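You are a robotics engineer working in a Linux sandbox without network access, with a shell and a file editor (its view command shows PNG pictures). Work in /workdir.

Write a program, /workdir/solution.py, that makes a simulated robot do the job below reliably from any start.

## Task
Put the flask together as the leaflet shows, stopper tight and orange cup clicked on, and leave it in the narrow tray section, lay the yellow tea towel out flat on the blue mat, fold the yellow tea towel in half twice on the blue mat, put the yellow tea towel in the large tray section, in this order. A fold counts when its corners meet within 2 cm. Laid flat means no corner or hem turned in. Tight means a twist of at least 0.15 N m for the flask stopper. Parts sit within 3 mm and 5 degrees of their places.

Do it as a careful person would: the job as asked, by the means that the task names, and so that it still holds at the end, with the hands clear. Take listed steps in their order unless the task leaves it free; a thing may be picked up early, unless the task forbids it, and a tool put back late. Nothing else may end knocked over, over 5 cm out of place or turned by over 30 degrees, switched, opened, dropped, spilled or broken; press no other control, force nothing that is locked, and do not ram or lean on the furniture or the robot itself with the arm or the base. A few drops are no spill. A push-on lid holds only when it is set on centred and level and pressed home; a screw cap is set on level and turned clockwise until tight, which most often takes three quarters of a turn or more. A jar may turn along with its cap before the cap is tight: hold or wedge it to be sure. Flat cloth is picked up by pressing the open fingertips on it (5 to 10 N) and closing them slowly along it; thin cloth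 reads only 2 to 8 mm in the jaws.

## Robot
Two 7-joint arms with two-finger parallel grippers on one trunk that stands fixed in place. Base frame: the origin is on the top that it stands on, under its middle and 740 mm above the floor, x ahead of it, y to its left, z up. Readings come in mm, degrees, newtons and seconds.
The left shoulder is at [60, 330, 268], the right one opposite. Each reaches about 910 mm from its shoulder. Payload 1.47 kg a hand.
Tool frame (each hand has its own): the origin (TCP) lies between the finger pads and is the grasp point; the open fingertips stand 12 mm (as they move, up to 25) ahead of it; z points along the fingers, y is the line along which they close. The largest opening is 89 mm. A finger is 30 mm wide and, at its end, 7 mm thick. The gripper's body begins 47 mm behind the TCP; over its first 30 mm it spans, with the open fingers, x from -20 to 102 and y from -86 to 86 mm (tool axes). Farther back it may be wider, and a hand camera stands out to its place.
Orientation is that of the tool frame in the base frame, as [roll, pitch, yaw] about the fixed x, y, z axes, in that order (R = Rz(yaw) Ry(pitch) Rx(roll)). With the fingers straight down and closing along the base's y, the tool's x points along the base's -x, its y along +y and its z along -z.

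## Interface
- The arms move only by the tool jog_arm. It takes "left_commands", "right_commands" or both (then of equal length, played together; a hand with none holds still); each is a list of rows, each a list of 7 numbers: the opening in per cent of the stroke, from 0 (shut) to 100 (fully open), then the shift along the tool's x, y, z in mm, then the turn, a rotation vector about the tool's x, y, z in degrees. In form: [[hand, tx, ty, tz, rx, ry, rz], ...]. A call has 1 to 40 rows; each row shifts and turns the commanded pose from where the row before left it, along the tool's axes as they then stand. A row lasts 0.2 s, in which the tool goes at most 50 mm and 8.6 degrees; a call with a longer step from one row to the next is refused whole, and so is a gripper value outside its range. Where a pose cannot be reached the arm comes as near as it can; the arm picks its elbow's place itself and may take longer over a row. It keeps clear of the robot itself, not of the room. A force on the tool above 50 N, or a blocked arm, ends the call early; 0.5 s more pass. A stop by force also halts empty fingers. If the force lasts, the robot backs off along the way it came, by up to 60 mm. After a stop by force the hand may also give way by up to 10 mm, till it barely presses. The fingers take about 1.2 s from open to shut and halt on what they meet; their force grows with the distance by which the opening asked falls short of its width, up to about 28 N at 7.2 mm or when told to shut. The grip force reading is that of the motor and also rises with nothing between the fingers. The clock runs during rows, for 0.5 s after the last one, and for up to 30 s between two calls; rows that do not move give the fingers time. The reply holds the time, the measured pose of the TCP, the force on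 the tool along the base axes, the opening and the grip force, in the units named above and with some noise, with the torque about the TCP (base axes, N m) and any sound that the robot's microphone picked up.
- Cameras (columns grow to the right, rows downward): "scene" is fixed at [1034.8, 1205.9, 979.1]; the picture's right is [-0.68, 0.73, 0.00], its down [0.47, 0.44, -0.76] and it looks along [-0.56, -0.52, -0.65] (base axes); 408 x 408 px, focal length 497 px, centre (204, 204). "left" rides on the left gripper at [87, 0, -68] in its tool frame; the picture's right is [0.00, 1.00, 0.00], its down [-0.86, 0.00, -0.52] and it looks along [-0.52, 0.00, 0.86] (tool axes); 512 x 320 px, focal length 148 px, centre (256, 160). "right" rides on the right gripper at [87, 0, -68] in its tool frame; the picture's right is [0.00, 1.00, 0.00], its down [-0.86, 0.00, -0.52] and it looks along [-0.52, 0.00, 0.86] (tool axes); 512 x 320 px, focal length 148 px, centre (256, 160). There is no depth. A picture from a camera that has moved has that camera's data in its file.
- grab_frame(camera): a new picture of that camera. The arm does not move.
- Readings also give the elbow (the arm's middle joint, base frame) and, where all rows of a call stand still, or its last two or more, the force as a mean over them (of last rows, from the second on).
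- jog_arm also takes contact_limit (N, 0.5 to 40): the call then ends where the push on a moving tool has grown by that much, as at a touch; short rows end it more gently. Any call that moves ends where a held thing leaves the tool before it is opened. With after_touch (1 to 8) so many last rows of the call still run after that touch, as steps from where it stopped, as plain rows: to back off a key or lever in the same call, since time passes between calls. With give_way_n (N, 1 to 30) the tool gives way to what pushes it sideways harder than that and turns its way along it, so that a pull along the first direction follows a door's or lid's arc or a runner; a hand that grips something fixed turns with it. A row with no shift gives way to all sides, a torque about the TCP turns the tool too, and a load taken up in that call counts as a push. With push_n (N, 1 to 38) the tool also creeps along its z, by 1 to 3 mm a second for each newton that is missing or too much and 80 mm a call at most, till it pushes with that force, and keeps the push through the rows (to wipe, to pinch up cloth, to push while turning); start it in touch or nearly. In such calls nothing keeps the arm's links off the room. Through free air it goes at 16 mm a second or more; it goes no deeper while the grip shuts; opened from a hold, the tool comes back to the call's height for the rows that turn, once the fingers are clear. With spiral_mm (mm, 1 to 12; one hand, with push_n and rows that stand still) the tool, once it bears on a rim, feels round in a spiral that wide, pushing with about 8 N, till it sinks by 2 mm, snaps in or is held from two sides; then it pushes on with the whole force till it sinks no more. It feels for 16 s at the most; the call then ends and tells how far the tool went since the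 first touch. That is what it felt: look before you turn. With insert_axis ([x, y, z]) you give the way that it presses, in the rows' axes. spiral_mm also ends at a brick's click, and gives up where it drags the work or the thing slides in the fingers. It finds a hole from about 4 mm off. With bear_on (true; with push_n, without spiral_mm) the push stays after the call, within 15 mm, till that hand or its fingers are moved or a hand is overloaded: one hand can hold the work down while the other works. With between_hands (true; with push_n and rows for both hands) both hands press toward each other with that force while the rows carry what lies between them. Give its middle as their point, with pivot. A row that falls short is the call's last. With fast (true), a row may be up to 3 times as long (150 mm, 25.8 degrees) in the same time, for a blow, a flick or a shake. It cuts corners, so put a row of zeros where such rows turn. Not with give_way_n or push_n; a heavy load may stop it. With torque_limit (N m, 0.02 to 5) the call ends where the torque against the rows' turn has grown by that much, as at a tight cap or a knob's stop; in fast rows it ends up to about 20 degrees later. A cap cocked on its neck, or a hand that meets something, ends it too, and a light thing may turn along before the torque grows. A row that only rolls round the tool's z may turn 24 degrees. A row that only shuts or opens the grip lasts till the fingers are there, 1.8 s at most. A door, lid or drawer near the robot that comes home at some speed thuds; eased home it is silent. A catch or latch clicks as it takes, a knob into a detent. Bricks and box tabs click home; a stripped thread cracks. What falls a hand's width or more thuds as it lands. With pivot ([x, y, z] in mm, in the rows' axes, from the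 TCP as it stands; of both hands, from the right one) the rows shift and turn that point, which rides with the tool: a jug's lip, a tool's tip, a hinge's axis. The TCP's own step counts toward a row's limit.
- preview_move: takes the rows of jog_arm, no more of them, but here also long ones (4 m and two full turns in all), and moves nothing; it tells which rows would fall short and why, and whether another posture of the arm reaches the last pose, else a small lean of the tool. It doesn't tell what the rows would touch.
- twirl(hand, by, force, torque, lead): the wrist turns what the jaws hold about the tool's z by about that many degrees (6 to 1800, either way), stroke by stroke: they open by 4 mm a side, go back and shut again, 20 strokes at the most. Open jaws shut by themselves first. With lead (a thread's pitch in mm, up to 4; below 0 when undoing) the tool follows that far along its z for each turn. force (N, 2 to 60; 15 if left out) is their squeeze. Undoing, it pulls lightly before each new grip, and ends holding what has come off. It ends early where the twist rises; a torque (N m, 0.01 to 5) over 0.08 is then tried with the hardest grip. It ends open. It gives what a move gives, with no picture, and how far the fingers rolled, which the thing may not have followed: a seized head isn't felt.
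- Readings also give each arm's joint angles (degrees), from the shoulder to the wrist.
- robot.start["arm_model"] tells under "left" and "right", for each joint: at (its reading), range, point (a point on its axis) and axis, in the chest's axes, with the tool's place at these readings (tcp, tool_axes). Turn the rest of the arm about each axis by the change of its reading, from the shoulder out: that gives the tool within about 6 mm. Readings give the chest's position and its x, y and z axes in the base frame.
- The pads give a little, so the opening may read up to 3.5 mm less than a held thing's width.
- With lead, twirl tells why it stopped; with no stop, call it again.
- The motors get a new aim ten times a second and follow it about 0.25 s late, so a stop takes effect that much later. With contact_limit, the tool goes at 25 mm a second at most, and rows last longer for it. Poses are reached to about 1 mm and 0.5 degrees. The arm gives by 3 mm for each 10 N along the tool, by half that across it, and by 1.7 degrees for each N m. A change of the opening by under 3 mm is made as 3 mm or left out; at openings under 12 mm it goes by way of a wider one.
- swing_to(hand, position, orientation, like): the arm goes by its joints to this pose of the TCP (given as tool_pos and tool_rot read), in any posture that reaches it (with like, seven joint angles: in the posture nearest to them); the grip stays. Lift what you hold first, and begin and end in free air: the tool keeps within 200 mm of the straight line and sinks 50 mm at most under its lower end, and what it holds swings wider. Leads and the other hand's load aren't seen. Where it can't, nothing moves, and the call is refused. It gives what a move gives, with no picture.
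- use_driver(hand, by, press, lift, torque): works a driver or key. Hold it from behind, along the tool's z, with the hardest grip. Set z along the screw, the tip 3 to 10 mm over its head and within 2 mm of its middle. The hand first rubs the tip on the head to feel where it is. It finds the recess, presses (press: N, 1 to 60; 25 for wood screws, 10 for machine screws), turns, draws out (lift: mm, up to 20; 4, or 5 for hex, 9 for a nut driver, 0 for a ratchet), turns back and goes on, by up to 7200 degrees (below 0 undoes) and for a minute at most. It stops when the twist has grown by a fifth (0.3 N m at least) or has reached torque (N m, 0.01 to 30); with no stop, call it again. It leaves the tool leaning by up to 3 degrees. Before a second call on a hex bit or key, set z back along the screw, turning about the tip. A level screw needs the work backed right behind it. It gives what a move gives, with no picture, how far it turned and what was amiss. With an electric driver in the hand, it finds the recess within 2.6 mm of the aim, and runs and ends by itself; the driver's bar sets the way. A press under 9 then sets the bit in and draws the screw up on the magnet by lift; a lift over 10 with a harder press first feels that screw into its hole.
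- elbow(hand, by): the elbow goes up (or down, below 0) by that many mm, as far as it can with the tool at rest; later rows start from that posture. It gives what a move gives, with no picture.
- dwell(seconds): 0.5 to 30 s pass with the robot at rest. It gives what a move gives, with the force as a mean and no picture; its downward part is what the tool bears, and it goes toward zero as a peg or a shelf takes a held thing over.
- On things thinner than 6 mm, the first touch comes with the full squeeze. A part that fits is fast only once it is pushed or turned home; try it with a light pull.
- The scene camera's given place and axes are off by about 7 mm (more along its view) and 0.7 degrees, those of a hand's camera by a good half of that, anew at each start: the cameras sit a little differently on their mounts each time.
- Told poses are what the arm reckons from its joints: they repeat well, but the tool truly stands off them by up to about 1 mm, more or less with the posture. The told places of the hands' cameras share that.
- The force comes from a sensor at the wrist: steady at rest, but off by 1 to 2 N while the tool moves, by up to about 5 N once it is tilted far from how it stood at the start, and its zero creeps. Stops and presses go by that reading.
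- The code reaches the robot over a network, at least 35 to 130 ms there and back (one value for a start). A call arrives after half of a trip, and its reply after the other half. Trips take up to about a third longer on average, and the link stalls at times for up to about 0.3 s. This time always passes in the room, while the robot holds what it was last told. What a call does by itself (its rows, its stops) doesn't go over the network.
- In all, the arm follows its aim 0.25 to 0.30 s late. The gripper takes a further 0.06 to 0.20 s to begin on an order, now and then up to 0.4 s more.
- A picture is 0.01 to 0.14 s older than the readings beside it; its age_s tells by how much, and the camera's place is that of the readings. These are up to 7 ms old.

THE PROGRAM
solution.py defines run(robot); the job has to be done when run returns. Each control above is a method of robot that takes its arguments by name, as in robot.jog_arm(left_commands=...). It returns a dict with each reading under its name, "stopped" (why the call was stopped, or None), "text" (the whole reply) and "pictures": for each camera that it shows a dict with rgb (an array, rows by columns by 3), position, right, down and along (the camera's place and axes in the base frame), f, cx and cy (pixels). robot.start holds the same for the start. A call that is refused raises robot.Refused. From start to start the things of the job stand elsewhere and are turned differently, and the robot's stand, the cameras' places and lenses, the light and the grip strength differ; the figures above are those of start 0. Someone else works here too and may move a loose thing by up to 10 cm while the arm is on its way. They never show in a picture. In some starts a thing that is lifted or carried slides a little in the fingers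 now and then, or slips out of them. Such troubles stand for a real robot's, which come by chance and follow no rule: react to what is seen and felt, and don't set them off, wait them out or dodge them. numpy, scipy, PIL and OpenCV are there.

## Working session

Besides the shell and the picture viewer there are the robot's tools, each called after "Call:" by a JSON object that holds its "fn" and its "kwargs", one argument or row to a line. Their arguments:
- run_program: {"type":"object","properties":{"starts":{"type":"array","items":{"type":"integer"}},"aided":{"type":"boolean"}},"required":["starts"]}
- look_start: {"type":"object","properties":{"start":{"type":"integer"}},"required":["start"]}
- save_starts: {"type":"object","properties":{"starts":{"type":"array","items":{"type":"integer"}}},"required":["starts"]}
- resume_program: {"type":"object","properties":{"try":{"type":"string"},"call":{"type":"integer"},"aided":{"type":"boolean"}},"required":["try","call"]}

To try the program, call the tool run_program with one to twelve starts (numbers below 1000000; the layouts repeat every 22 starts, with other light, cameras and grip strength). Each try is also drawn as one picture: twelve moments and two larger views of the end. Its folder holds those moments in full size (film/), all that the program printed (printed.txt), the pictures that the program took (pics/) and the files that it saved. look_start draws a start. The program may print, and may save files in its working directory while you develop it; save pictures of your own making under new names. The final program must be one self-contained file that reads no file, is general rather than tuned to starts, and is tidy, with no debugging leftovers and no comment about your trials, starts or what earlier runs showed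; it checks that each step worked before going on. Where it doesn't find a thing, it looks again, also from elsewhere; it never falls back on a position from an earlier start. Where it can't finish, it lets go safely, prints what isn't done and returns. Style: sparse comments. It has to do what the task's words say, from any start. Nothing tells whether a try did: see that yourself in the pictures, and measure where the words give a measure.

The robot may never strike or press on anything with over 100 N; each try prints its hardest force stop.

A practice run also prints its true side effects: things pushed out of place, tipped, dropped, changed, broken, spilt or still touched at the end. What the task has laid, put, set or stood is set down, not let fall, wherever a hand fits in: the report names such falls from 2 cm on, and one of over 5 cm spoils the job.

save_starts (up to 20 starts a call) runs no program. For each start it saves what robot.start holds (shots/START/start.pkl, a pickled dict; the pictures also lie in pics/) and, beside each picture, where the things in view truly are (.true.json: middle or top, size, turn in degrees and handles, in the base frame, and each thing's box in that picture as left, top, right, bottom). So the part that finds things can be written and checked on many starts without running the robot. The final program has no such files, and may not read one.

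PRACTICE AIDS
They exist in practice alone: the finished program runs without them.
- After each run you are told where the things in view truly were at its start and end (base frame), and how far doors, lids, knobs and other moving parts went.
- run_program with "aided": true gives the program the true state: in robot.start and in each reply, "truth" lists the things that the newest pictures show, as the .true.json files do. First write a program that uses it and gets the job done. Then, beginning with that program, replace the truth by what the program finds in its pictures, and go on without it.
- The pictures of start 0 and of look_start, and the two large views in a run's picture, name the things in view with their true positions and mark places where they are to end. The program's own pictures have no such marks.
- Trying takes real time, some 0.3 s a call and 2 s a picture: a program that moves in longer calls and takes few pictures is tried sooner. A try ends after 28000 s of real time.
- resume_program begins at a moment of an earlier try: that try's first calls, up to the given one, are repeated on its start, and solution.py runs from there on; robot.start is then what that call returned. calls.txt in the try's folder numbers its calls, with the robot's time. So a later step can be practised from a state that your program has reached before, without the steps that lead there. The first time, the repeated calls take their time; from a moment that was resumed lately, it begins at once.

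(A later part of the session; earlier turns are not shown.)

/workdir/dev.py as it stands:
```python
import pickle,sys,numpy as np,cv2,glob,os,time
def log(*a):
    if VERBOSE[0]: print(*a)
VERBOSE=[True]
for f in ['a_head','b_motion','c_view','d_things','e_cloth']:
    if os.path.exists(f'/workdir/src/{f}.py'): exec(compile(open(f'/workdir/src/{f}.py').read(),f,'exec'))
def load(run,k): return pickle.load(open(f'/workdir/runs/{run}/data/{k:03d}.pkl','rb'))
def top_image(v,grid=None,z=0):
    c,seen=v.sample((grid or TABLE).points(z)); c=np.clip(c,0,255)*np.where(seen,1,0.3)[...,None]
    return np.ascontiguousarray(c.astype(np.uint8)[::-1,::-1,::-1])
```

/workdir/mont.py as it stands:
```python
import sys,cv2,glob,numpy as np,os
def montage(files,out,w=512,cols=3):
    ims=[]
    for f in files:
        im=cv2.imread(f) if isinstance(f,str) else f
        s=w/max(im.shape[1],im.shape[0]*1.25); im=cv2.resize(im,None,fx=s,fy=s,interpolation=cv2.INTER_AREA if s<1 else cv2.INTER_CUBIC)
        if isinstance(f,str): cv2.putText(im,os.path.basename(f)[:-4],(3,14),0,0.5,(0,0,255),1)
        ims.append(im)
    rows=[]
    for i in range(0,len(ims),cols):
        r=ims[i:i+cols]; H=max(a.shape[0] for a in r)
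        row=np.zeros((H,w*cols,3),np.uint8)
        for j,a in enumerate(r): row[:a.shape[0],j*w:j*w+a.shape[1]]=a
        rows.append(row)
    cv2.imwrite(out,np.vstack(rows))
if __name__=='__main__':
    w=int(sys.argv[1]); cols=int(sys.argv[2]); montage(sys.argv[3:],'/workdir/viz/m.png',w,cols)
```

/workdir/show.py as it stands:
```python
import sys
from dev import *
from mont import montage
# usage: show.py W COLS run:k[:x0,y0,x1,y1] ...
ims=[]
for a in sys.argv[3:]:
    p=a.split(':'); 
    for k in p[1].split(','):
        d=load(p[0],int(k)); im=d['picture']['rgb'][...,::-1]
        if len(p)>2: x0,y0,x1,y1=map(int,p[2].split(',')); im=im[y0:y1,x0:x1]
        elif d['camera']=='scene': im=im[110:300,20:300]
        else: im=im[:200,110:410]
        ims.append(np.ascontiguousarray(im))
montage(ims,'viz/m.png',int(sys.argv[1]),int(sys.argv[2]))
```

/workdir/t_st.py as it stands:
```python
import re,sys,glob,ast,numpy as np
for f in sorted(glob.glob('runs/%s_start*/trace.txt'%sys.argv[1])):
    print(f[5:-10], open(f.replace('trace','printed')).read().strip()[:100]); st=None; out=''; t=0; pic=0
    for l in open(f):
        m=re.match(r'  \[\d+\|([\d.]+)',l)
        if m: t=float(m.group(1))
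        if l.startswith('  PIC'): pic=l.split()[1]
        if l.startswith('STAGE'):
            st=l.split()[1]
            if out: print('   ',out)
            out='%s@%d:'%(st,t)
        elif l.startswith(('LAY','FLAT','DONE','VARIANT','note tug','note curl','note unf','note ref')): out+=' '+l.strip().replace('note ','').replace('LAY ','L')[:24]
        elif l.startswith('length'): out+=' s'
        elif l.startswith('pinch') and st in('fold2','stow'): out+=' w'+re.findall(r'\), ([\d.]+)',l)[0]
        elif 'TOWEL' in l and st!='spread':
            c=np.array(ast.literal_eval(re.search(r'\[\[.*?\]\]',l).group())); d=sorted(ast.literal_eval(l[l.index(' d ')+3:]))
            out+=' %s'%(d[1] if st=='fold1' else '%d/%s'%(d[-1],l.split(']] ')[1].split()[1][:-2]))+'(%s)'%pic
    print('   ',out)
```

Call:
{"fn": "run_program", "kwargs": {
  "starts": [93,94,95,96,97,98,99,100,101,102,103,104],
  "aided": true
}}

```text
start 93: the program ran to its end; ended at 1544 s after 800 calls; force stops 0; side effects: none; picture: runs/063_start93/film.png
truly, at the start (base frame, mm): narrow tray section top [174.0, 829.0, 6.0], turned 87.0 degrees; flask body middle [145.0, 653.0, 68.0], turned -177.0 degrees; tea strainer middle [419.0, 666.0, 21.0], turned 12.0 degrees; white cup middle [317.0, 652.0, 20.0], turned -90.0 degrees; flask stopper middle [433.0, 603.0, 16.0], turned -45.0 degrees; orange cup middle [245.0, 653.0, 26.0], turned 89.0 degrees; yellow tea towel middle [285.0, 378.0, 21.0], its own corners [[318.0, 351.0, 2.0], [250.0, 287.0, 3.0], [298.0, 381.0, 40.0], [339.0, 512.0, 2.0]], 25% lying open; blue mat top [267.0, 327.0, 1.0], turned 90.0 degrees; large tray section top [342.0, 819.0, 6.0], turned 87.0 degrees; flask leaflet middle [-44.0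, 669.0, 133.0], turned 85.0 degrees; picnic tray middle [300.0, 822.0, 14.0], turned 87.0 degrees; green shorts middle [281.0, -72.0, 30.0], its own corners (two of the hem, then the upper outer ends) [[232.0, -30.0, 1.0], [252.0, -138.0, 1.0], [270.0, -158.0, 35.0], [178.0, -68.0, 2.0]], the middle of its top edge [308.0, -154.0, 49.0], 23% lying open
truly, at the end (base frame, mm): narrow tray section top [173.0, 829.0, 6.0], turned 87.0 degrees; flask body middle [176.0, 874.0, 74.0], turned -176.0 degrees; orange cup middle [176.0, 874.0, 144.0], turned 138.0 degrees; yellow tea towel middle [342.0, 819.0, 11.0], its own corners [[445.0, 752.0, 14.0], [441.0, 749.0, 16.0], [444.0, 749.0, 7.0], [430.0, 744.0, 7.0]], 25% lying open; blue mat top [267.0, 327.0, 1.0], turned 90.0 degrees; large tray section top [342.0, 820.0, 6.0], turned 87.0 degrees; picnic tray middle [300.0, 822.0, 14.0], turned 87.0 degrees; green shorts middle [281.0, -72.0, 30.0], its own corners (two of the hem, then the upper outer ends) [[232.0, -30.0, 1.0], [252.0, -138.0, 1.0], [270.0, -158.0, 35.0], [178.0, -68.0, 2.0]], the middle of its top edge [308.0, -154.0, 49.0], 23% lying open; long divider middle [172.0, 1161.0, 27.0], turned 180.0 degrees; folded beige shorts middle [286.0, -433.0, 24.0], turned 91.0 degrees; folded blue shorts middle [294.0, -430.0, 8.0], turned 89.0 degrees; short divider middle [172.0, 1225.0, 27.0], turned 180.0 degrees

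start 94: the program ran to its end; ended at 1650 s after 852 calls; force stops 0; side effects: picnic towel is still touched; picture: runs/063_start94/film.png
truly, at the start (base frame, mm): narrow tray section top [160.0, 812.0, 6.0], turned 91.0 degrees; flask body middle [115.0, 656.0, 68.0], turned 179.0 degrees; tea strainer middle [459.0, 673.0, 21.0], turned 80.0 degrees; white cup middle [430.0, 599.0, 21.0], turned 141.0 degrees; flask stopper middle [217.0, 635.0, 16.0], turned 55.0 degrees; orange cup middle [324.0, 648.0, 26.0], turned -12.0 degrees; yellow tea towel middle [315.0, 409.0, 23.0], its own corners [[369.0, 372.0, 2.0], [273.0, 313.0, 2.0], [314.0, 390.0, 55.0], [394.0, 537.0, 2.0]], 22% lying open; blue mat top [267.0, 327.0, 1.0], turned 90.0 degrees; large tray section top [329.0, 814.0, 6.0], turned 91.0 degrees; flask leaflet middle [-45.0, 714.0, 133.0], turned 90.0 degrees; green shorts middle [281.0, -72.0, 30.0], its own corners (two of the hem, then the upper outer ends) [[232.0, -30.0, 1.0], [252.0, -138.0, 1.0], [270.0, -158.0, 35.0], [178.0, -68.0, 2.0]], the middle of its top edge [308.0, -154.0, 49.0], 23% lying open; picnic tray middle [287.0, 813.0, 14.0], turned 91.0 degrees
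truly, at the end (base frame, mm): narrow tray section top [160.0, 812.0, 6.0], turned 91.0 degrees; flask body middle [161.0, 858.0, 74.0], turned 180.0 degrees; orange cup middle [161.0, 858.0, 144.0], turned 52.0 degrees; yellow tea towel middle [303.0, 401.0, 13.0], its own corners [[396.0, 312.0, 9.0], [342.0, 165.0, 19.0], [326.0, 481.0, 9.0], [214.0, 643.0, 27.0]], 52% lying open; blue mat top [267.0, 327.0, 1.0], turned 90.0 degrees; large tray section top [329.0, 814.0, 6.0], turned 91.0 degrees; picnic tray middle [287.0, 813.0, 14.0], turned 91.0 degrees; flask leaflet middle [-45.0, 714.0, 133.0], turned 90.0 degrees; green shorts middle [281.0, -72.0, 30.0], its own corners (two of the hem, then the upper outer ends) [[232.0, -30.0, 1.0], [252.0, -138.0, 1.0], [270.0, -158.0, 35.0], [178.0, -68.0, 2.0]], the middle of its top edge [308.0, -154.0, 49.0], 23% lying open

start 95: the program ran to its end; ended at 1367 s after 703 calls; force stops 0; side effects: none; picture: runs/063_start95/film.png
truly, at the start (base frame, mm): narrow tray section top [174.0, 774.0, 6.0], turned 92.0 degrees; flask body middle [129.0, 602.0, 68.0], turned 78.0 degrees; tea strainer middle [499.0, 586.0, 21.0], turned 38.0 degrees; white cup middle [288.0, 591.0, 20.0], turned 71.0 degrees; flask stopper middle [398.0, 590.0, 16.0], turned -27.0 degrees; orange cup middle [211.0, 595.0, 26.0], turned 96.0 degrees; yellow tea towel middle [287.0, 313.0, 20.0], its own corners [[329.0, 278.0, 2.0], [247.0, 232.0, 2.0], [202.0, 308.0, 2.0], [369.0, 470.0, 2.0]], 30% lying open; blue mat top [267.0, 277.0, 1.0], turned 90.0 degrees; large tray section top [343.0, 780.0, 6.0], turned 92.0 degrees; flask leaflet middle [-47.0, 659.0, 133.0], turned 88.0 degrees; green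 shorts middle [281.0, -122.0, 30.0], its own corners (two of the hem, then the upper outer ends) [[232.0, -80.0, 1.0], [252.0, -188.0, 1.0], [270.0, -208.0, 35.0], [178.0, -118.0, 2.0]], the middle of its top edge [308.0, -204.0, 49.0], 23% lying open; picnic tray middle [301.0, 778.0, 14.0], turned 92.0 degrees
truly, at the end (base frame, mm): narrow tray section top [174.0, 774.0, 6.0], turned 92.0 degrees; flask body middle [172.0, 821.0, 74.0], turned 75.0 degrees; orange cup middle [172.0, 821.0, 144.0], turned 98.0 degrees; yellow tea towel middle [338.0, 780.0, 12.0], its own corners [[439.0, 720.0, 7.0], [437.0, 717.0, 8.0], [453.0, 719.0, 8.0], [448.0, 721.0, 18.0]], 25% lying open; blue mat top [267.0, 277.0, 1.0], turned 90.0 degrees; large tray section top [343.0, 780.0, 6.0], turned 92.0 degrees; picnic tray middle [301.0, 778.0, 14.0], turned 92.0 degrees; green shorts middle [281.0, -122.0, 30.0], its own corners (two of the hem, then the upper outer ends) [[232.0, -80.0, 1.0], [252.0, -188.0, 1.0], [270.0, -208.0, 35.0], [178.0, -118.0, 2.0]], the middle of its top edge [308.0, -204.0, 49.0], 23% lying open; long divider middle [172.0, 1111.0, 27.0], turned 180.0 degrees; short divider middle [172.0, 1143.0, 27.0], turned 180.0 degrees; short divider middle [172.0, 1175.0, 27.0], turned 180.0 degrees; divider stand middle [172.0, 1175.0, 10.0], turned 90.0 degrees

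start 96: the program ran to its end; ended at 1595 s after 806 calls; force stops 0; side effects: picnic towel is still touched; picture: runs/063_start96/film.png
truly, at the start (base frame, mm): narrow tray section top [152.0, 825.0, 6.0], turned 90.0 degrees; flask body middle [127.0, 639.0, 68.0], turned 82.0 degrees; tea strainer middle [454.0, 678.0, 21.0], turned 151.0 degrees; white cup middle [390.0, 654.0, 20.0], turned 39.0 degrees; flask stopper middle [469.0, 610.0, 16.0], turned 168.0 degrees; orange cup middle [269.0, 653.0, 26.0], turned -162.0 degrees; yellow tea towel middle [286.0, 377.0, 21.0], its own corners [[320.0, 323.0, 2.0], [236.0, 297.0, 5.0], [300.0, 359.0, 50.0], [376.0, 514.0, 3.0]], 27% lying open; blue mat top [267.0, 327.0, 1.0], turned 90.0 degrees; large tray section top [321.0, 825.0, 6.0], turned 90.0 degrees; flask leaflet middle [-73.0, 654.0, 133.0], turned 91.0 degrees; green shorts middle [281.0, -72.0, 30.0], its own corners (two of the hem, then the upper outer ends) [[232.0, -30.0, 1.0], [252.0, -138.0, 1.0], [270.0, -158.0, 35.0], [178.0, -68.0, 2.0]], the middle of its top edge [308.0, -154.0, 49.0], 23% lying open; picnic tray middle [279.0, 825.0, 14.0], turned 90.0 degrees
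truly, at the end (base frame, mm): narrow tray section top [152.0, 825.0, 6.0], turned 90.0 degrees; flask body middle [155.0, 871.0, 74.0], turned 79.0 degrees; orange cup middle [155.0, 871.0, 144.0], turned -113.0 degrees; yellow tea towel middle [297.0, 427.0, 14.0], its own corners [[365.0, 346.0, 2.0], [393.0, 224.0, 2.0], [271.0, 425.0, 2.0], [211.0, 602.0, 16.0]], 49% lying open; blue mat top [267.0, 327.0, 1.0], turned 90.0 degrees; large tray section top [321.0, 825.0, 6.0], turned 90.0 degrees; picnic tray middle [279.0, 825.0, 14.0], turned 90.0 degrees; flask leaflet middle [-73.0, 654.0, 133.0], turned 91.0 degrees; green shorts middle [281.0, -72.0, 30.0], its own corners (two of the hem, then the upper outer ends) [[232.0, -30.0, 1.0], [252.0, -138.0, 1.0], [270.0, -158.0, 35.0], [178.0, -68.0, 2.0]], the middle of its top edge [308.0, -154.0, 49.0], 23% lying open

start 97: the program ran to its end; ended at 1610 s after 814 calls; force stops 0; side effects: picnic towel is still touched; picture: runs/063_start97/film.png
truly, at the start (base frame, mm): narrow tray section top [149.0, 815.0, 6.0], turned 93.0 degrees; flask body middle [136.0, 630.0, 68.0], turned -138.0 degrees; tea strainer middle [483.0, 784.0, 21.0], turned -160.0 degrees; white cup middle [359.0, 660.0, 20.0], turned 93.0 degrees; flask stopper middle [441.0, 619.0, 16.0], turned 165.0 degrees; orange cup middle [237.0, 642.0, 26.0], turned 90.0 degrees; yellow tea towel middle [239.0, 373.0, 21.0], its own corners [[265.0, 339.0, 2.0], [193.0, 292.0, 4.0], [263.0, 346.0, 50.0], [353.0, 489.0, 2.0]], 24% lying open; blue mat top [267.0, 327.0, 1.0], turned 90.0 degrees; large tray section top [318.0, 822.0, 6.0], turned 93.0 degrees; flask leaflet middle [-46.0, 698.0,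 133.0], turned 82.0 degrees; green shorts middle [281.0, -72.0, 30.0], its own corners (two of the hem, then the upper outer ends) [[232.0, -30.0, 1.0], [252.0, -138.0, 1.0], [270.0, -158.0, 35.0], [178.0, -68.0, 2.0]], the middle of its top edge [308.0, -154.0, 49.0], 23% lying open; picnic tray middle [276.0, 820.0, 14.0], turned 93.0 degrees
truly, at the end (base frame, mm): narrow tray section top [149.0, 815.0, 6.0], turned 93.0 degrees; flask body middle [150.0, 861.0, 74.0], turned -135.0 degrees; orange cup middle [150.0, 861.0, 144.0], turned 90.0 degrees; yellow tea towel middle [349.0, 330.0, 6.0], its own corners [[222.0, 544.0, 37.0], [483.0, 547.0, 2.0], [491.0, 114.0, 4.0], [242.0, 123.0, 22.0]], 93% lying open; blue mat top [267.0, 327.0, 1.0], turned 90.0 degrees; large tray section top [318.0, 823.0, 6.0], turned 93.0 degrees; green shorts middle [280.0, -71.0, 30.0], its own corners (two of the hem, then the upper outer ends) [[232.0, -30.0, 1.0], [252.0, -138.0, 1.0], [270.0, -158.0, 35.0], [178.0, -68.0, 2.0]], the middle of its top edge [308.0, -154.0, 50.0], 24% lying open; picnic tray middle [276.0, 821.0, 14.0], turned 93.0 degrees; flask leaflet middle [-46.0, 698.0, 133.0], turned 82.0 degrees

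start 98: the program ran to its end; ended at 1788 s after 974 calls; force stops 0; side effects: none; picture: runs/063_start98/film.png
truly, at the start (base frame, mm): narrow tray section top [138.0, 748.0, 6.0], turned 92.0 degrees; flask body middle [129.0, 578.0, 68.0], turned -172.0 degrees; tea strainer middle [462.0, 602.0, 21.0], turned -44.0 degrees; white cup middle [320.0, 592.0, 20.0], turned 96.0 degrees; flask stopper middle [382.0, 592.0, 16.0], turned 90.0 degrees; orange cup middle [237.0, 592.0, 26.0], turned 90.0 degrees; yellow tea towel middle [296.0, 328.0, 18.0], its own corners [[337.0, 298.0, 2.0], [254.0, 252.0, 2.0], [164.0, 336.0, 2.0], [371.0, 480.0, 2.0]], 32% lying open; blue mat top [267.0, 277.0, 1.0], turned 90.0 degrees; large tray section top [307.0, 753.0, 6.0], turned 92.0 degrees; flask leaflet middle [-58.0, 624.0, 133.0], turned 93.0 degrees; green shorts middle [281.0, -122.0, 30.0], its own corners (two of the hem, then the upper outer ends) [[232.0, -80.0, 1.0], [252.0, -188.0, 1.0], [270.0, -208.0, 35.0], [178.0, -118.0, 2.0]], the middle of its top edge [308.0, -204.0, 49.0], 23% lying open; picnic tray middle [265.0, 752.0, 14.0], turned 92.0 degrees
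truly, at the end (base frame, mm): narrow tray section top [138.0, 748.0, 6.0], turned 92.0 degrees; flask body middle [138.0, 792.0, 74.0], turned -165.0 degrees; orange cup middle [138.0, 792.0, 144.0], turned 160.0 degrees; yellow tea towel middle [310.0, 753.0, 11.0], its own corners [[425.0, 698.0, 12.0], [426.0, 698.0, 7.0], [407.0, 697.0, 21.0], [423.0, 702.0, 13.0]], 25% lying open; blue mat top [267.0, 277.0, 1.0], turned 90.0 degrees; large tray section top [307.0, 753.0, 6.0], turned 92.0 degrees; picnic tray middle [265.0, 752.0, 14.0], turned 92.0 degrees; green shorts middle [281.0, -122.0, 30.0], its own corners (two of the hem, then the upper outer ends) [[232.0, -80.0, 1.0], [252.0, -188.0, 1.0], [270.0, -208.0, 35.0], [178.0, -118.0, 2.0]], the middle of its top edge [308.0, -204.0, 49.0], 23% lying open; long divider middle [172.0, 1111.0, 27.0], turned 180.0 degrees; short divider middle [172.0, 1143.0, 27.0], turned -180.0 degrees; flask leaflet middle [-58.0, 624.0, 133.0], turned 93.0 degrees; short divider middle [172.0, 1175.0, 27.0], turned -180.0 degrees

start 99: the program ran to its end; ended at 1400 s after 719 calls; force stops 0; side effects: none; picture: runs/063_start99/film.png
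truly, at the start (base frame, mm): narrow tray section top [174.0, 823.0, 6.0], turned 89.0 degrees; flask body middle [131.0, 649.0, 68.0], turned 99.0 degrees; tea strainer middle [407.0, 676.0, 21.0], turned -167.0 degrees; white cup middle [321.0, 642.0, 20.0], turned 55.0 degrees; flask stopper middle [414.0, 596.0, 16.0], turned 168.0 degrees; orange cup middle [236.0, 632.0, 26.0], turned 90.0 degrees; yellow tea towel middle [265.0, 394.0, 18.0], its own corners [[315.0, 359.0, 2.0], [261.0, 300.0, 2.0], [253.0, 391.0, 51.0], [295.0, 577.0, 2.0]], 30% lying open; blue mat top [267.0, 327.0, 1.0], turned 90.0 degrees; large tray section top [343.0, 819.0, 6.0], turned 89.0 degrees; flask leaflet middle [-61.0, 664.0, 133.0], turned 86.0 degrees; green shorts middle [281.0, -72.0, 30.0], its own corners (two of the hem, then the upper outer ends) [[232.0, -30.0, 1.0], [252.0, -138.0, 1.0], [270.0, -158.0, 35.0], [178.0, -68.0, 2.0]], the middle of its top edge [308.0, -154.0, 49.0], 23% lying open; picnic tray middle [301.0, 820.0, 14.0], turned 89.0 degrees
truly, at the end (base frame, mm): narrow tray section top [174.0, 823.0, 6.0], turned 89.0 degrees; flask body middle [174.0, 870.0, 74.0], turned 104.0 degrees; orange cup middle [174.0, 870.0, 144.0], turned 90.0 degrees; yellow tea towel middle [344.0, 824.0, 9.0], its own corners [[455.0, 766.0, 7.0], [454.0, 762.0, 7.0], [447.0, 757.0, 13.0], [444.0, 751.0, 12.0]], 27% lying open; blue mat top [267.0, 327.0, 1.0], turned 90.0 degrees; large tray section top [343.0, 820.0, 6.0], turned 89.0 degrees; picnic tray middle [301.0, 821.0, 14.0], turned 89.0 degrees; green shorts middle [281.0, -72.0, 30.0], its own corners (two of the hem, then the upper outer ends) [[232.0, -30.0, 1.0], [252.0, -138.0, 1.0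], [270.0, -158.0, 35.0], [178.0, -68.0, 2.0]], the middle of its top edge [308.0, -154.0, 49.0], 23% lying open; long divider middle [172.0, 1161.0, 27.0], turned 180.0 degrees; short divider middle [172.0, 1193.0, 27.0], turned 180.0 degrees; folded beige shorts middle [286.0, -433.0, 24.0], turned 91.0 degrees; folded blue shorts middle [294.0, -430.0, 8.0], turned 89.0 degrees; short divider middle [172.0, 1225.0, 27.0], turned 180.0 degrees

start 100: the program ran to its end; ended at 1702 s after 848 calls; force stops 2, the hardest at 50 N; side effects: none; picture: runs/063_start100/film.png
truly, at the start (base frame, mm): narrow tray section top [135.0, 767.0, 6.0], turned 92.0 degrees; flask body middle [128.0, 595.0, 68.0], turned -129.0 degrees; tea strainer middle [470.0, 623.0, 21.0], turned 179.0 degrees; white cup middle [325.0, 591.0, 20.0], turned 90.0 degrees; flask stopper middle [404.0, 615.0, 16.0], turned 105.0 degrees; orange cup middle [227.0, 599.0, 26.0], turned 65.0 degrees; yellow tea towel middle [308.0, 352.0, 22.0], its own corners [[358.0, 311.0, 2.0], [261.0, 276.0, 2.0], [333.0, 340.0, 49.0], [401.0, 507.0, 2.0]], 28% lying open; blue mat top [267.0, 277.0, 1.0], turned 90.0 degrees; large tray section top [304.0, 774.0, 6.0], turned 92.0 degrees; flask leaflet middle [-52.0, 670.0, 133.0], turned 86.0 degrees; green shorts middle [281.0, -122.0, 30.0], its own corners (two of the hem, then the upper outer ends) [[232.0, -80.0, 1.0], [252.0, -188.0, 1.0], [270.0, -208.0, 35.0], [178.0, -118.0, 2.0]], the middle of its top edge [308.0, -204.0, 49.0], 23% lying open; picnic tray middle [262.0, 772.0, 14.0], turned 92.0 degrees
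truly, at the end (base frame, mm): narrow tray section top [135.0, 767.0, 6.0], turned 92.0 degrees; flask body middle [136.0, 815.0, 74.0], turned -136.0 degrees; orange cup middle [136.0, 815.0, 144.0], turned 104.0 degrees; yellow tea towel middle [311.0, 776.0, 9.0], its own corners [[425.0, 716.0, 7.0], [422.0, 714.0, 7.0], [420.0, 715.0, 12.0], [418.0, 717.0, 13.0]], 26% lying open; blue mat top [267.0, 277.0, 1.0], turned 90.0 degrees; large tray section top [304.0, 774.0, 6.0], turned 92.0 degrees; picnic tray middle [262.0, 772.0, 14.0], turned 92.0 degrees; green shorts middle [281.0, -122.0, 30.0], its own corners (two of the hem, then the upper outer ends) [[232.0, -80.0, 1.0], [252.0, -188.0, 1.0], [270.0, -208.0, 35.0], [178.0, -118.0, 2.0]], the middle of its top edge [308.0, -204.0, 49.0], 23% lying open; long divider middle [172.0, 1111.0, 27.0], turned 180.0 degrees; short divider middle [172.0, 1143.0, 27.0], turned -180.0 degrees; flask leaflet middle [-52.0, 670.0, 133.0], turned 86.0 degrees; short divider middle [172.0, 1175.0, 27.0], turned -180.0 degrees; divider stand middle [172.0, 1175.0, 10.0], turned 90.0 degrees

start 101: the program ran to its end; ended at 452 s after 217 calls; force stops 0; side effects: none; picture: runs/063_start101/film.png
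truly, at the start (base frame, mm): narrow tray section top [175.0, 823.0, 6.0], turned 93.0 degrees; flask body middle [120.0, 658.0, 68.0], turned -94.0 degrees; tea strainer middle [450.0, 644.0, 21.0], turned -120.0 degrees; white cup middle [319.0, 632.0, 20.0], turned 102.0 degrees; flask stopper middle [393.0, 649.0, 16.0], turned 77.0 degrees; orange cup middle [201.0, 645.0, 26.0], turned 98.0 degrees; yellow tea towel middle [289.0, 390.0, 20.0], its own corners [[330.0, 377.0, 2.0], [289.0, 297.0, 3.0], [311.0, 383.0, 42.0], [320.0, 551.0, 2.0]], 26% lying open; blue mat top [267.0, 327.0, 1.0], turned 90.0 degrees; large tray section top [344.0, 832.0, 6.0], turned 93.0 degrees; flask leaflet middle [-86.0, 649.0, 133.0], turned 90.0 degrees; green shorts middle [281.0, -72.0, 30.0], its own corners (two of the hem, then the upper outer ends) [[232.0, -30.0, 1.0], [252.0, -138.0, 1.0], [270.0, -158.0, 35.0], [178.0, -68.0, 2.0]], the middle of its top edge [308.0, -154.0, 49.0], 23% lying open; picnic tray middle [302.0, 830.0, 14.0], turned 93.0 degrees
truly, at the end (base frame, mm): narrow tray section top [175.0, 823.0, 6.0], turned 93.0 degrees; flask body middle [175.0, 872.0, 74.0], turned -105.0 degrees; orange cup middle [175.0, 872.0, 144.0], turned 99.0 degrees; yellow tea towel middle [321.0, 404.0, 10.0], its own corners [[421.0, 273.0, 6.0], [485.0, 233.0, 5.0], [299.0, 388.0, 10.0], [210.0, 634.0, 1.0]], 41% lying open; blue mat top [267.0, 327.0, 1.0], turned 90.0 degrees; large tray section top [344.0, 832.0, 6.0], turned 93.0 degrees; picnic tray middle [302.0, 830.0, 14.0], turned 93.0 degrees; flask leaflet middle [-86.0, 649.0, 133.0], turned 90.0 degrees; green shorts middle [281.0, -72.0, 30.0], its own corners (two of the hem, then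 the upper outer ends) [[232.0, -30.0, 1.0], [252.0, -138.0, 1.0], [270.0, -158.0, 35.0], [178.0, -68.0, 2.0]], the middle of its top edge [308.0, -154.0, 49.0], 23% lying open
Towel: it found no way there; nothing moved

start 102: the program ran to its end; ended at 1610 s after 785 calls; force stops 0; side effects: picnic towel is still touched; picture: runs/063_start102/film.png
truly, at the start (base frame, mm): narrow tray section top [149.0, 790.0, 6.0], turned 90.0 degrees; flask body middle [136.0, 625.0, 68.0], turned -32.0 degrees; tea strainer middle [458.0, 636.0, 21.0], turned 97.0 degrees; white cup middle [309.0, 632.0, 20.0], turned 91.0 degrees; flask stopper middle [373.0, 637.0, 16.0], turned -154.0 degrees; orange cup middle [237.0, 623.0, 26.0], turned 172.0 degrees; yellow tea towel middle [284.0, 381.0, 22.0], its own corners [[330.0, 365.0, 2.0], [276.0, 287.0, 2.0], [311.0, 390.0, 53.0], [295.0, 526.0, 2.0]], 24% lying open; blue mat top [267.0, 327.0, 1.0], turned 90.0 degrees; large tray section top [318.0, 790.0, 6.0], turned 90.0 degrees; flask leaflet middle [-78.0, 678.0, 133.0], turned 90.0 degrees; green shorts middle [281.0, -72.0, 30.0], its own corners (two of the hem, then the upper outer ends) [[232.0, -30.0, 1.0], [252.0, -138.0, 1.0], [270.0, -158.0, 35.0], [178.0, -68.0, 2.0]], the middle of its top edge [308.0, -154.0, 49.0], 23% lying open; picnic tray middle [276.0, 790.0, 14.0], turned 90.0 degrees
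truly, at the end (base frame, mm): narrow tray section top [149.0, 790.0, 6.0], turned 90.0 degrees; flask body middle [153.0, 830.0, 74.0], turned -45.0 degrees; orange cup middle [153.0, 830.0, 144.0], turned -132.0 degrees; yellow tea towel middle [282.0, 439.0, 15.0], its own corners [[210.0, 554.0, 2.0], [277.0, 366.0, 16.0], [382.0, 256.0, 2.0], [394.0, 352.0, 6.0]], 32% lying open; blue mat top [267.0, 327.0, 1.0], turned 90.0 degrees; large tray section top [318.0, 790.0, 6.0], turned 90.0 degrees; picnic tray middle [276.0, 790.0, 14.0], turned 90.0 degrees; flask leaflet middle [-78.0, 678.0, 133.0], turned 90.0 degrees; green shorts middle [281.0, -72.0, 30.0], its own corners (two of the hem, then the upper outer ends) [[232.0, -30.0, 1.0], [252.0, -138.0, 1.0], [270.0, -158.0, 35.0], [178.0, -68.0, 2.0]], the middle of its top edge [308.0, -154.0, 49.0], 23% lying open

start 103: the program ran to its end; ended at 1693 s after 872 calls; force stops 0; side effects: picnic towel is still touched; picture: runs/063_start103/film.png
truly, at the start (base frame, mm): narrow tray section top [158.0, 829.0, 6.0], turned 84.0 degrees; flask body middle [135.0, 643.0, 68.0], turned 93.0 degrees; tea strainer middle [480.0, 614.0, 21.0], turned 31.0 degrees; white cup middle [318.0, 637.0, 20.0], turned 96.0 degrees; flask stopper middle [390.0, 653.0, 16.0], turned 177.0 degrees; orange cup middle [231.0, 635.0, 26.0], turned 93.0 degrees; yellow tea towel middle [231.0, 423.0, 21.0], its own corners [[259.0, 395.0, 2.0], [186.0, 344.0, 2.0], [239.0, 411.0, 42.0], [272.0, 566.0, 2.0]], 23% lying open; blue mat top [267.0, 327.0, 1.0], turned 90.0 degrees; large tray section top [326.0, 812.0, 6.0], turned 84.0 degrees; flask leaflet middle [-47.0, 656.0, 133.0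], turned 93.0 degrees; green shorts middle [281.0, -72.0, 30.0], its own corners (two of the hem, then the upper outer ends) [[232.0, -30.0, 1.0], [252.0, -138.0, 1.0], [270.0, -158.0, 35.0], [178.0, -68.0, 2.0]], the middle of its top edge [308.0, -154.0, 49.0], 23% lying open; picnic tray middle [284.0, 816.0, 14.0], turned 84.0 degrees
truly, at the end (base frame, mm): narrow tray section top [158.0, 829.0, 6.0], turned 84.0 degrees; flask body middle [162.0, 874.0, 74.0], turned 95.0 degrees; orange cup middle [162.0, 874.0, 144.0], turned 94.0 degrees; yellow tea towel middle [306.0, 377.0, 14.0], its own corners [[341.0, 150.0, 2.0], [413.0, 296.0, 2.0], [210.0, 617.0, 40.0], [304.0, 392.0, 2.0]], 47% lying open; blue mat top [267.0, 327.0, 1.0], turned 90.0 degrees; large tray section top [326.0, 812.0, 6.0], turned 84.0 degrees; picnic tray middle [284.0, 816.0, 14.0], turned 84.0 degrees; flask leaflet middle [-47.0, 656.0, 133.0], turned 93.0 degrees; green shorts middle [281.0, -72.0, 30.0], its own corners (two of the hem, then the upper outer ends) [[232.0, -30.0, 1.0], [252.0, -138.0, 1.0], [270.0, -158.0, 35.0], [178.0, -68.0, 2.0]], the middle of its top edge [308.0, -154.0, 49.0], 23% lying open

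start 104: the program ran to its end; ended at 1411 s after 709 calls; force stops 0; side effects: picnic towel on the floor; picture: runs/063_start104/film.png
truly, at the start (base frame, mm): narrow tray section top [138.0, 829.0, 6.0], turned 87.0 degrees; flask body middle [116.0, 644.0, 68.0], turned -44.0 degrees; tea strainer middle [450.0, 677.0, 21.0], turned 90.0 degrees; white cup middle [338.0, 649.0, 20.0], turned 99.0 degrees; flask stopper middle [408.0, 594.0, 16.0], turned 120.0 degrees; orange cup middle [224.0, 640.0, 26.0], turned 88.0 degrees; yellow tea towel middle [269.0, 352.0, 21.0], its own corners [[315.0, 305.0, 3.0], [224.0, 270.0, 4.0], [270.0, 329.0, 55.0], [381.0, 471.0, 2.0]], 25% lying open; blue mat top [267.0, 327.0, 1.0], turned 90.0 degrees; large tray section top [307.0, 821.0, 6.0], turned 87.0 degrees; flask leaflet middle [-52.0, 699.0, 133.0], turned 87.0 degrees; green shorts middle [281.0, -72.0, 30.0], its own corners (two of the hem, then the upper outer ends) [[232.0, -30.0, 1.0], [252.0, -138.0, 1.0], [270.0, -158.0, 35.0], [178.0, -68.0, 2.0]], the middle of its top edge [308.0, -154.0, 49.0], 23% lying open; picnic tray middle [265.0, 823.0, 14.0], turned 87.0 degrees
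truly, at the end (base frame, mm): narrow tray section top [138.0, 829.0, 6.0], turned 87.0 degrees; flask body middle [141.0, 876.0, 74.0], turned -45.0 degrees; orange cup middle [141.0, 876.0, 144.0], turned 88.0 degrees; yellow tea towel middle [556.0, 325.0, -729.0], its own corners [[621.0, 432.0, -726.0], [434.0, 356.0, -739.0], [540.0, 178.0, -734.0], [719.0, 247.0, -739.0]], 46% lying open; blue mat top [267.0, 327.0, 1.0], turned 90.0 degrees; large tray section top [307.0, 821.0, 6.0], turned 87.0 degrees; green shorts middle [281.0, -72.0, 30.0], its own corners (two of the hem, then the upper outer ends) [[232.0, -30.0, 1.0], [252.0, -138.0, 1.0], [270.0, -158.0, 35.0], [178.0, -68.0, 2.0]], the middle of its top edge [308.0, -154.0, 49.0], 23% lying open; folded beige shorts middle [286.0, -433.0, 24.0], turned 91.0 degrees; folded blue shorts middle [294.0, -430.0, 8.0], turned 89.0 degrees
Towel: the towel is not in sight
```

```bash
cd /workdir; python3 t_st.py 063 | cut -c1-260
```

```text
063_start100 
    spread@381: s s L1 L-1 tug curl (-1, -1) 0 FLAT
    fold1@666: 18(43) 18(45)
    fold2@708: w6.5 16/23(46) 19/18(47)
    stow@747: 19/18(50) w5.9 19/76(51) 16/36(52) 16/27(53) 7/23(55) DONE 7
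    spread@827: unfold [371.1737081  762 s s s s s s s L1 L-1 tug curl (-1, 1) 0 L1 L-1 tug FLAT
    fold1@1513: 5(88) 5(90)
    fold2@1560: w7.8 12/34(91) 8/21(92)
    stow@1599: 8/21(95) w9.6 10/63(96) 10/35(97) w4.3 38/72(98) 15/35(99) w4.3 57/81(100) 7/37(101) 8/22(102) 7/22(104) DONE 7
063_start101 Towel: it found no way there; nothing moved
    spread@400: s refused the right hand d
    spread@446: refused it found no way 
    spread@451: refused it found no way 
    spread@451: refused it found no way 
    spread@451: refused it found no way 
    spread@451: refused it found no way 
    spread@451: refused it found no way 
    spread@451: refused it found no way 
063_start102 
    spread@367: s s s s s s L1 L-1 tug FLAT
    fold1@783: 4(42) 4(44)
    fold2@828: w3.8 404/47(45) 431/22(46) w11.2 401/44(47) 428/20(48) w12.2 205/43(49) 205/43(50)
    spread@887: s s s s s L1 L-1 tug FLAT
    fold1@1267: 7(65) 7(67)
    fold2@1311: w11.2 404/45(68) 435/22(69) w9.9 404/47(70) 431/21(71) w9.9 34/41(72) 23/34(73) 47/31(74) 48/31(75)
    spread@1408: unfold [411.10021231 553 unfold [401.79523942 330 unfold [371.10021231 350 unfold [289.91981262 312 s
063_start103 
    spread@367: s s L1 s L1 L-1 L1 L-1 tug L1 L-1 tug FLAT
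    fold1@938: 7(51) 7(53)
    fold2@986: w2.8 426/46(54) 426/29(55) w3.2 394/50(56) 431/34(57) w3.2 7/28(58) 8/22(59)
    stow@1052: 8/22(62) w7.1 22/84(63) 25/36(64) 7/21(65) 7/20(67) DONE 7
    spread@1130: unfold [389.04 778.96] s L1 L-1 tug FLAT
    fold1@1372: 16(80) 16(82)
    fold2@1417: w3.6 397/47(83) 430/23(84) w9.2 402/43(85) 428/25(86) w9.7 40/39(87) 22/39(88)
    stow@1478: 22/39(91) w9.9 19/61(92) 24/41(93) w6.4 41/80(94) 14/53(95) 30/43(96) 30/43(98) 12/41(99) 12/41(100)
    spread@1609: unfold [399.04380167 772 s
063_start104 Towel: the towel is not in sight
    spread@377: s s s L1 L-1 tug FLAT
    fold1@657: 4(39) 4(41)
    fold2@701: w6.0 6/20(42) 6/20(43)
    stow@740: 6/20(46) w8.1 10/81(47) 17/37(48) 10/21(49) 10/21(51) DONE 10
    spread@817: unfold [375.04088846 796 s L1 L-1 tug FLAT
    fold1@1066: 6(64) 6(66)
    fold2@1113: w3.2 404/52(67) 428/30(68) w2.8 397/56(69) 430/24(70) w3.9 23/38(71) 15/33(72) 23/31(73) 24/26(74)
    spread@1228: unfold [401.04380167 533 s refused the towel is not
    spread@1367: refused the towel is not
    spread@1374: refused the towel is not
    spread@1381: refused the towel is not
    spread@1389: refused the towel is not
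    spread@1396: refused the towel is not
    spread@1403: refused the towel is not
063_start93 
    spread@379: s L1 L-1 tug FLAT
    fold1@575: 5(37) 5(39)
    fold2@616: w10.4 407/41(40) 431/21(41) w4.0 407/56(42) 428/24(43) w4.0 36/37(44) 7/17(45)
    stow@682: 7/17(48) w6.8 12/78(49) 10/36(50) 11/22(51) 9/22(53) DONE 9
    spread@759: unfold [407.08643128 796 s s s s s L1 L-1 tug curl (-1, -1) 0 curl (-1, 1) 0 curl (1, 1) 1 L1 L-1 tug FLAT
    fold1@1361: 10(88) 10(90)
    fold2@1403: w4.8 14/29(91) 10/24(92)
    stow@1441: 10/24(95) w12.4 24/68(96) 7/37(97) w4.4 13/71(98) 11/31(99) w4.8 39/85(100) 28/40(101) 16/29(102) 17/29(104) DONE 17
063_start94 
    spread@364: s s L1 L-1 tug FLAT
    fold1@603: 2(38) 2(40)
    fold2@648: w5.5 8/18(41) 7/15(42)
    stow@687: 7/15(45) w6.7 42/84(46) 24/38(47) 16/28(48) 15/27(50) DONE 15
    spread@761: unfold [399.05401075 800 s L1 L-1 tug FLAT
    fold1@992: 4(63) 4(65)
    fold2@1036: w1.9 393/52(66) 425/21(67) w2.9 394/53(68) 428/24(69) w2.9 27/58(70) 19/22(71)
    stow@1109: 19/22(74) w8.4 23/83(75) 23/40(76) 17/29(77) 10/27(79) DONE 10
    spread@1183: unfold [397.1737081 794. s L1 L-1 tug FLAT
    fold1@1410: 2(92) 2(94)
    fold2@1453: w2.9 399/53(95) 427/20(96) w1.9 404/46(97) 424/22(98) w1.7 230/34(99) 231/34(100)
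    spread@1525: s s s
063_start95 
    spread@379: s L1 L-1 L1 L-1 L1 L-1 tug FLAT
    fold1@766: 10(41) 10(43)
    fold2@811: w7.7 11/20(44) 10/18(45)
    stow@851: 10/18(48) w7.7 15/76(49) 20/36(50) 10/27(51) 11/28(53) DONE 11
    spread@930: unfold [409.1737081 756. s L1 L-1 tug FLAT
    fold1@1166: 3(66) 3(68)
    fold2@1207: w3.2 417/49(69) 429/21(70) w4.5 37/35(71) 21/35(72) 17/22(73)
    stow@1291: 17/22(76) w7.7 42/84(77) 34/36(78) 15/27(79) 16/27(81) DONE 16
063_start96 
    spread@380: s s s s s L1 L-1 tug curl (-1, 1) 0 curl (1, 1) 0 curl (1, 1) 1 FLAT
    fold1@826: 10(51) 10(53)
    fold2@873: w9.9 415/56(54) 429/19(55) w8.3 235/43(56) 232/43(57)
    spread@925: s s L1 L-1 tug curl (-1, 1) 0 curl (1, -1) 0 curl (-1, 1) 1 L1 L-1 tug FLAT
    fold1@1373: 15(87) 15(89)
    fold2@1412: w10.2 399/42(90) 427/26(91) w10.9 426/46(92) 426/18(93) w11.2 157/42(94) 154/42(95) 155/42(96) 155/41(97)
    spread@1517: unfold [403.1737081 511. s
063_start97 
    spread@385: s L1 L-1 tug L1 L-1 tug FLAT
    fold1@729: 4(45) 4(47)
    fold2@775: w5.1 21/29(48) 4/15(49)
    stow@817: 4/15(52) w8.2 99/73(53) 126/42(54) 133/30(55) 135/30(57) 134/26(58) 136/28(59) DONE 136
    spread@937: unfold [385.04967877 808 unfold [323.05915476 310 s L1 L-1 tug FLAT
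    fold1@1221: 16(74) 16(76)
    fold2@1266: w8.5 398/56(77) 429/22(78) w7.5 243/35(79) 226/33(80)
    spread@1318: s L1 L-1 tug curl (-1, -1) 0 L1 L-1
063_start98 
    spread@408: s s s s L1 L-1 tug curl (-1, 1) 0 curl (1, -1) 0 curl (1, -1) 1 L1 L-1 tug curl (-1, 1) 0 curl (1, -1) 0 curl (1, -1) 1 L1 L-1 tug curl (-1, 1) 0 curl (1, -1) 0 curl (-1, 1) 1 curl (1, -1) 1 L1 s L1 L-1 tug curl (-1, 1) 0 curl (1, -1) 0 curl (-
    fold1@1634: 7(122) 7(124)
    fold2@1674: w6.4 14/28(125) 10/24(126)
    stow@1712: 10/24(129) w6.4 45/84(130) 16/41(131) 22/26(132) 19/26(134) DONE 19
063_start99 
    spread@414: s s s L1 L-1 tug FLAT
    fold1@714: 5(46) 5(48)
    fold2@761: w3.1 404/50(49) 432/28(50) w8.8 396/47(51) 429/24(52) w9.1 28/40(53) 29/37(54) 19/21(55)
    stow@854: 19/21(58) w5.9 38/87(59) 27/37(60) 12/29(61) 13/27(63) 12/26(64) DONE 12
    spread@956: unfold [411.04       800 s L1 L-1 tug FLAT
    fold1@1201: 6(77) 6(79)
    fold2@1248: w3.1 396/55(80) 433/21(81) w3.1 397/55(82) 429/21(83) w3.5 27/30(84) 10/19(85)
    stow@1322: 10/19(88) w8.0 9/82(89) 12/36(90) 18/24(91) 19/23(93) DONE 19
```

```bash
cd /workdir && tail -42 runs/063_start101/trace.txt | cut -c1-250; tail -5 runs/063_start101/calls.txt | cut -c1-300
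```

```text
  [191|405.8|651] jog_arm  L p[173.4,870.9,290.7] r[-180,0,168] F[-0.2,0.7,-0.1] M[-0.12,-0.03,-0.01] w40.0 g0 q[-74,15,-5,88,1,77,89] 
  [192|408.3|653] swing_to  L p[344.8,335.0,329.8] r[-180,0,0] F[0.0,0.9,-0.1] M[-0.15,0.0,-0.01] w40.0 g0 q[-1,-38,0,133,0,85,-1] 
  PIC 29 left call 193
   TOWEL [[330, 377, 2], [289, 297, 3], [311, 383, 42], [320, 551, 2]] 0.26 56.0 d [90, 20, 89, 174, 256, 168]
box [279. 405.] [199. 246.] 24 0.294
  [194|410.1|655] swing_to  L p[307.1,525.3,130.1] r[-180,0,71] F[-0.3,0.7,-0.2] M[-0.1,-0.04,0.0] w40.0 g0 q[-38,-22,-1,156,0,46,33] 
  [195|411.1|656] jog_arm  L p[307.4,525.3,100.8] r[-180,0,71] F[-0.3,0.7,-0.1] M[-0.11,-0.05,0.0] w40.0 g0 q[-38,-17,-1,158,0,40,33] 
  [196|412.7|657] jog_arm  L p[306.6,524.8,50.7] r[-180,0,71] F[0.1,0.7,0.3] M[-0.09,0.02,0.01] w44.0 g0 q[-37,-8,-1,160,0,28,33] 
  [197|414.4|659] jog_arm {'contact_limit': 4} L p[306.8,525.1,29.6] r[-180,0,71] F[-0.2,0.5,0.3] M[-0.09,-0.03,0.01] w44.0 g0 q[-37,-3,-1,160,0,23,33] 
  [198|416.1|663] jog_arm {'push_n': 7} L p[307.3,525.2,26.4] r[-180,0,71] F[-2.4,-0.9,6.4] M[-0.17,0.05,0.0] w44.4 g1 q[-37,-2,-1,160,0,22,33] 
  [199|423.7|687] jog_arm {'push_n': 7} L p[308.4,526.5,27.4] r[-180,0,71] F[-0.6,0.7,8.3] M[-0.16,0.01,0.0] w3.0 g4 q[-37,-2,-1,160,0,22,34] 
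  [200|425.1|692] jog_arm  L p[306.9,525.9,48.7] r[-180,0,71] F[0.1,0.5,0.0] M[-0.08,0.03,0.0] w2.2 g3 q[-37,-8,-1,160,-1,27,34] 
pinch [('left', array([307., 526.,  24.]), 2.2, 'c3@28')]
  [201|426.2|696] jog_arm  L p[306.6,526.0,128.9] r[180,0,71] F[-0.2,0.5,-0.1] M[-0.08,-0.01,-0.01] w2.2 g3 q[-37,-22,-1,156,-1,45,34] 
  [202|428.7|706] swing_to  L p[329.9,419.6,579.8] r[180,0,115] F[-0.1,0.6,-0.7] M[-0.1,0.02,0.0] w2.2 g4 q[-20,-15,1,70,0,125,96] 
  [203|432.3|718] jog_arm {'fast': True} L p[330.3,420.1,579.9] r[-180,0,115] F[0.0,0.6,-0.2] M[-0.09,0.01,0.0] w2.2 g3 q[-20,-15,1,69,0,126,96] 
note shake [2.2]
  [204|437.2|733] jog_arm  L p[466.0,61.0,568.6] r[180,16,115] F[0.0,0.6,-0.4] M[-0.07,0.02,-0.02] w2.2 g4 q[4,11,33,50,2,106,151] 
  [205|443.8|760] jog_arm  L p[210.0,614.5,49.1] r[180,0,115] F[-0.2,0.4,-0.2] M[-0.09,-0.04,0.0] w2.2 g3 q[-30,-8,-34,159,-9,27,59] 
  [206|446.1|769] swing_to  R p[359.9,185.6,299.5] r[180,0,0] F[0.3,0.0,0.1] M[0.01,0.04,0.01] w88.8 g0 q[59,25,1,72,0,83,60] 
  PIC 30 right call 207
   TOWEL [[421, 273, 6], [485, 233, 4], [299, 387, 11], [197, 628, 1]] 0.4 39.0 d [75, 167, 241, 420, 489, 262]
box [294. 400.] [182. 502.] 41 0.462
length 470.54742537968866 c3@18 c1@1
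note refused the right hand does not reach [474. 258. 130.]
STAGE spread
  [208|447.3|775] jog_arm {'contact_limit': 6} L p[209.9,613.9,60.1] r[180,0,115] F[-0.2,0.5,-0.4] M[-0.1,-0.05,-0.01] w2.2 g4 q[-31,-10,-34,159,-11,30,61] 
  [209|448.7|779] jog_arm  L p[210.0,613.8,60.1] r[180,0,115] F[-0.1,0.7,-0.2] M[-0.1,-0.02,-0.01] w39.6 g0 q[-30,-10,-34,159,-11,30,61] 
  [210|451.0|781] jog_arm  L p[210.0,613.6,157.0] r[180,0,115] F[-0.1,0.6,-0.1] M[-0.09,0.01,-0.01] w39.6 g0 q[-34,-27,-28,152,-15,53,65] 
note refused it found no way there; nothing moved
STAGE spread
note refused it found no way there; nothing moved
STAGE spread
note refused it found no way there; nothing moved
STAGE spread
note refused it found no way there; nothing moved
STAGE spread
note refused it found no way there; nothing moved
STAGE spread
note refused it found no way there; nothing moved
STAGE spread
note refused it found no way there; nothing moved
206 446.1 s swing_to
207 446.2 s grab_frame
208 447.3 s jog_arm
209 448.7 s jog_arm
210 451.0 s jog_arm
```

```bash
cd /workdir && python3 show.py 380 4 063_start102:45,46,47,48:186,90,326,230 063_start102:68,69,70,71:186,90,326,230  063_start103:54,55,56,57:186,90,326,230 063_start96:54,55,90,91:186,90,326,230
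```

```text
(no output)
```

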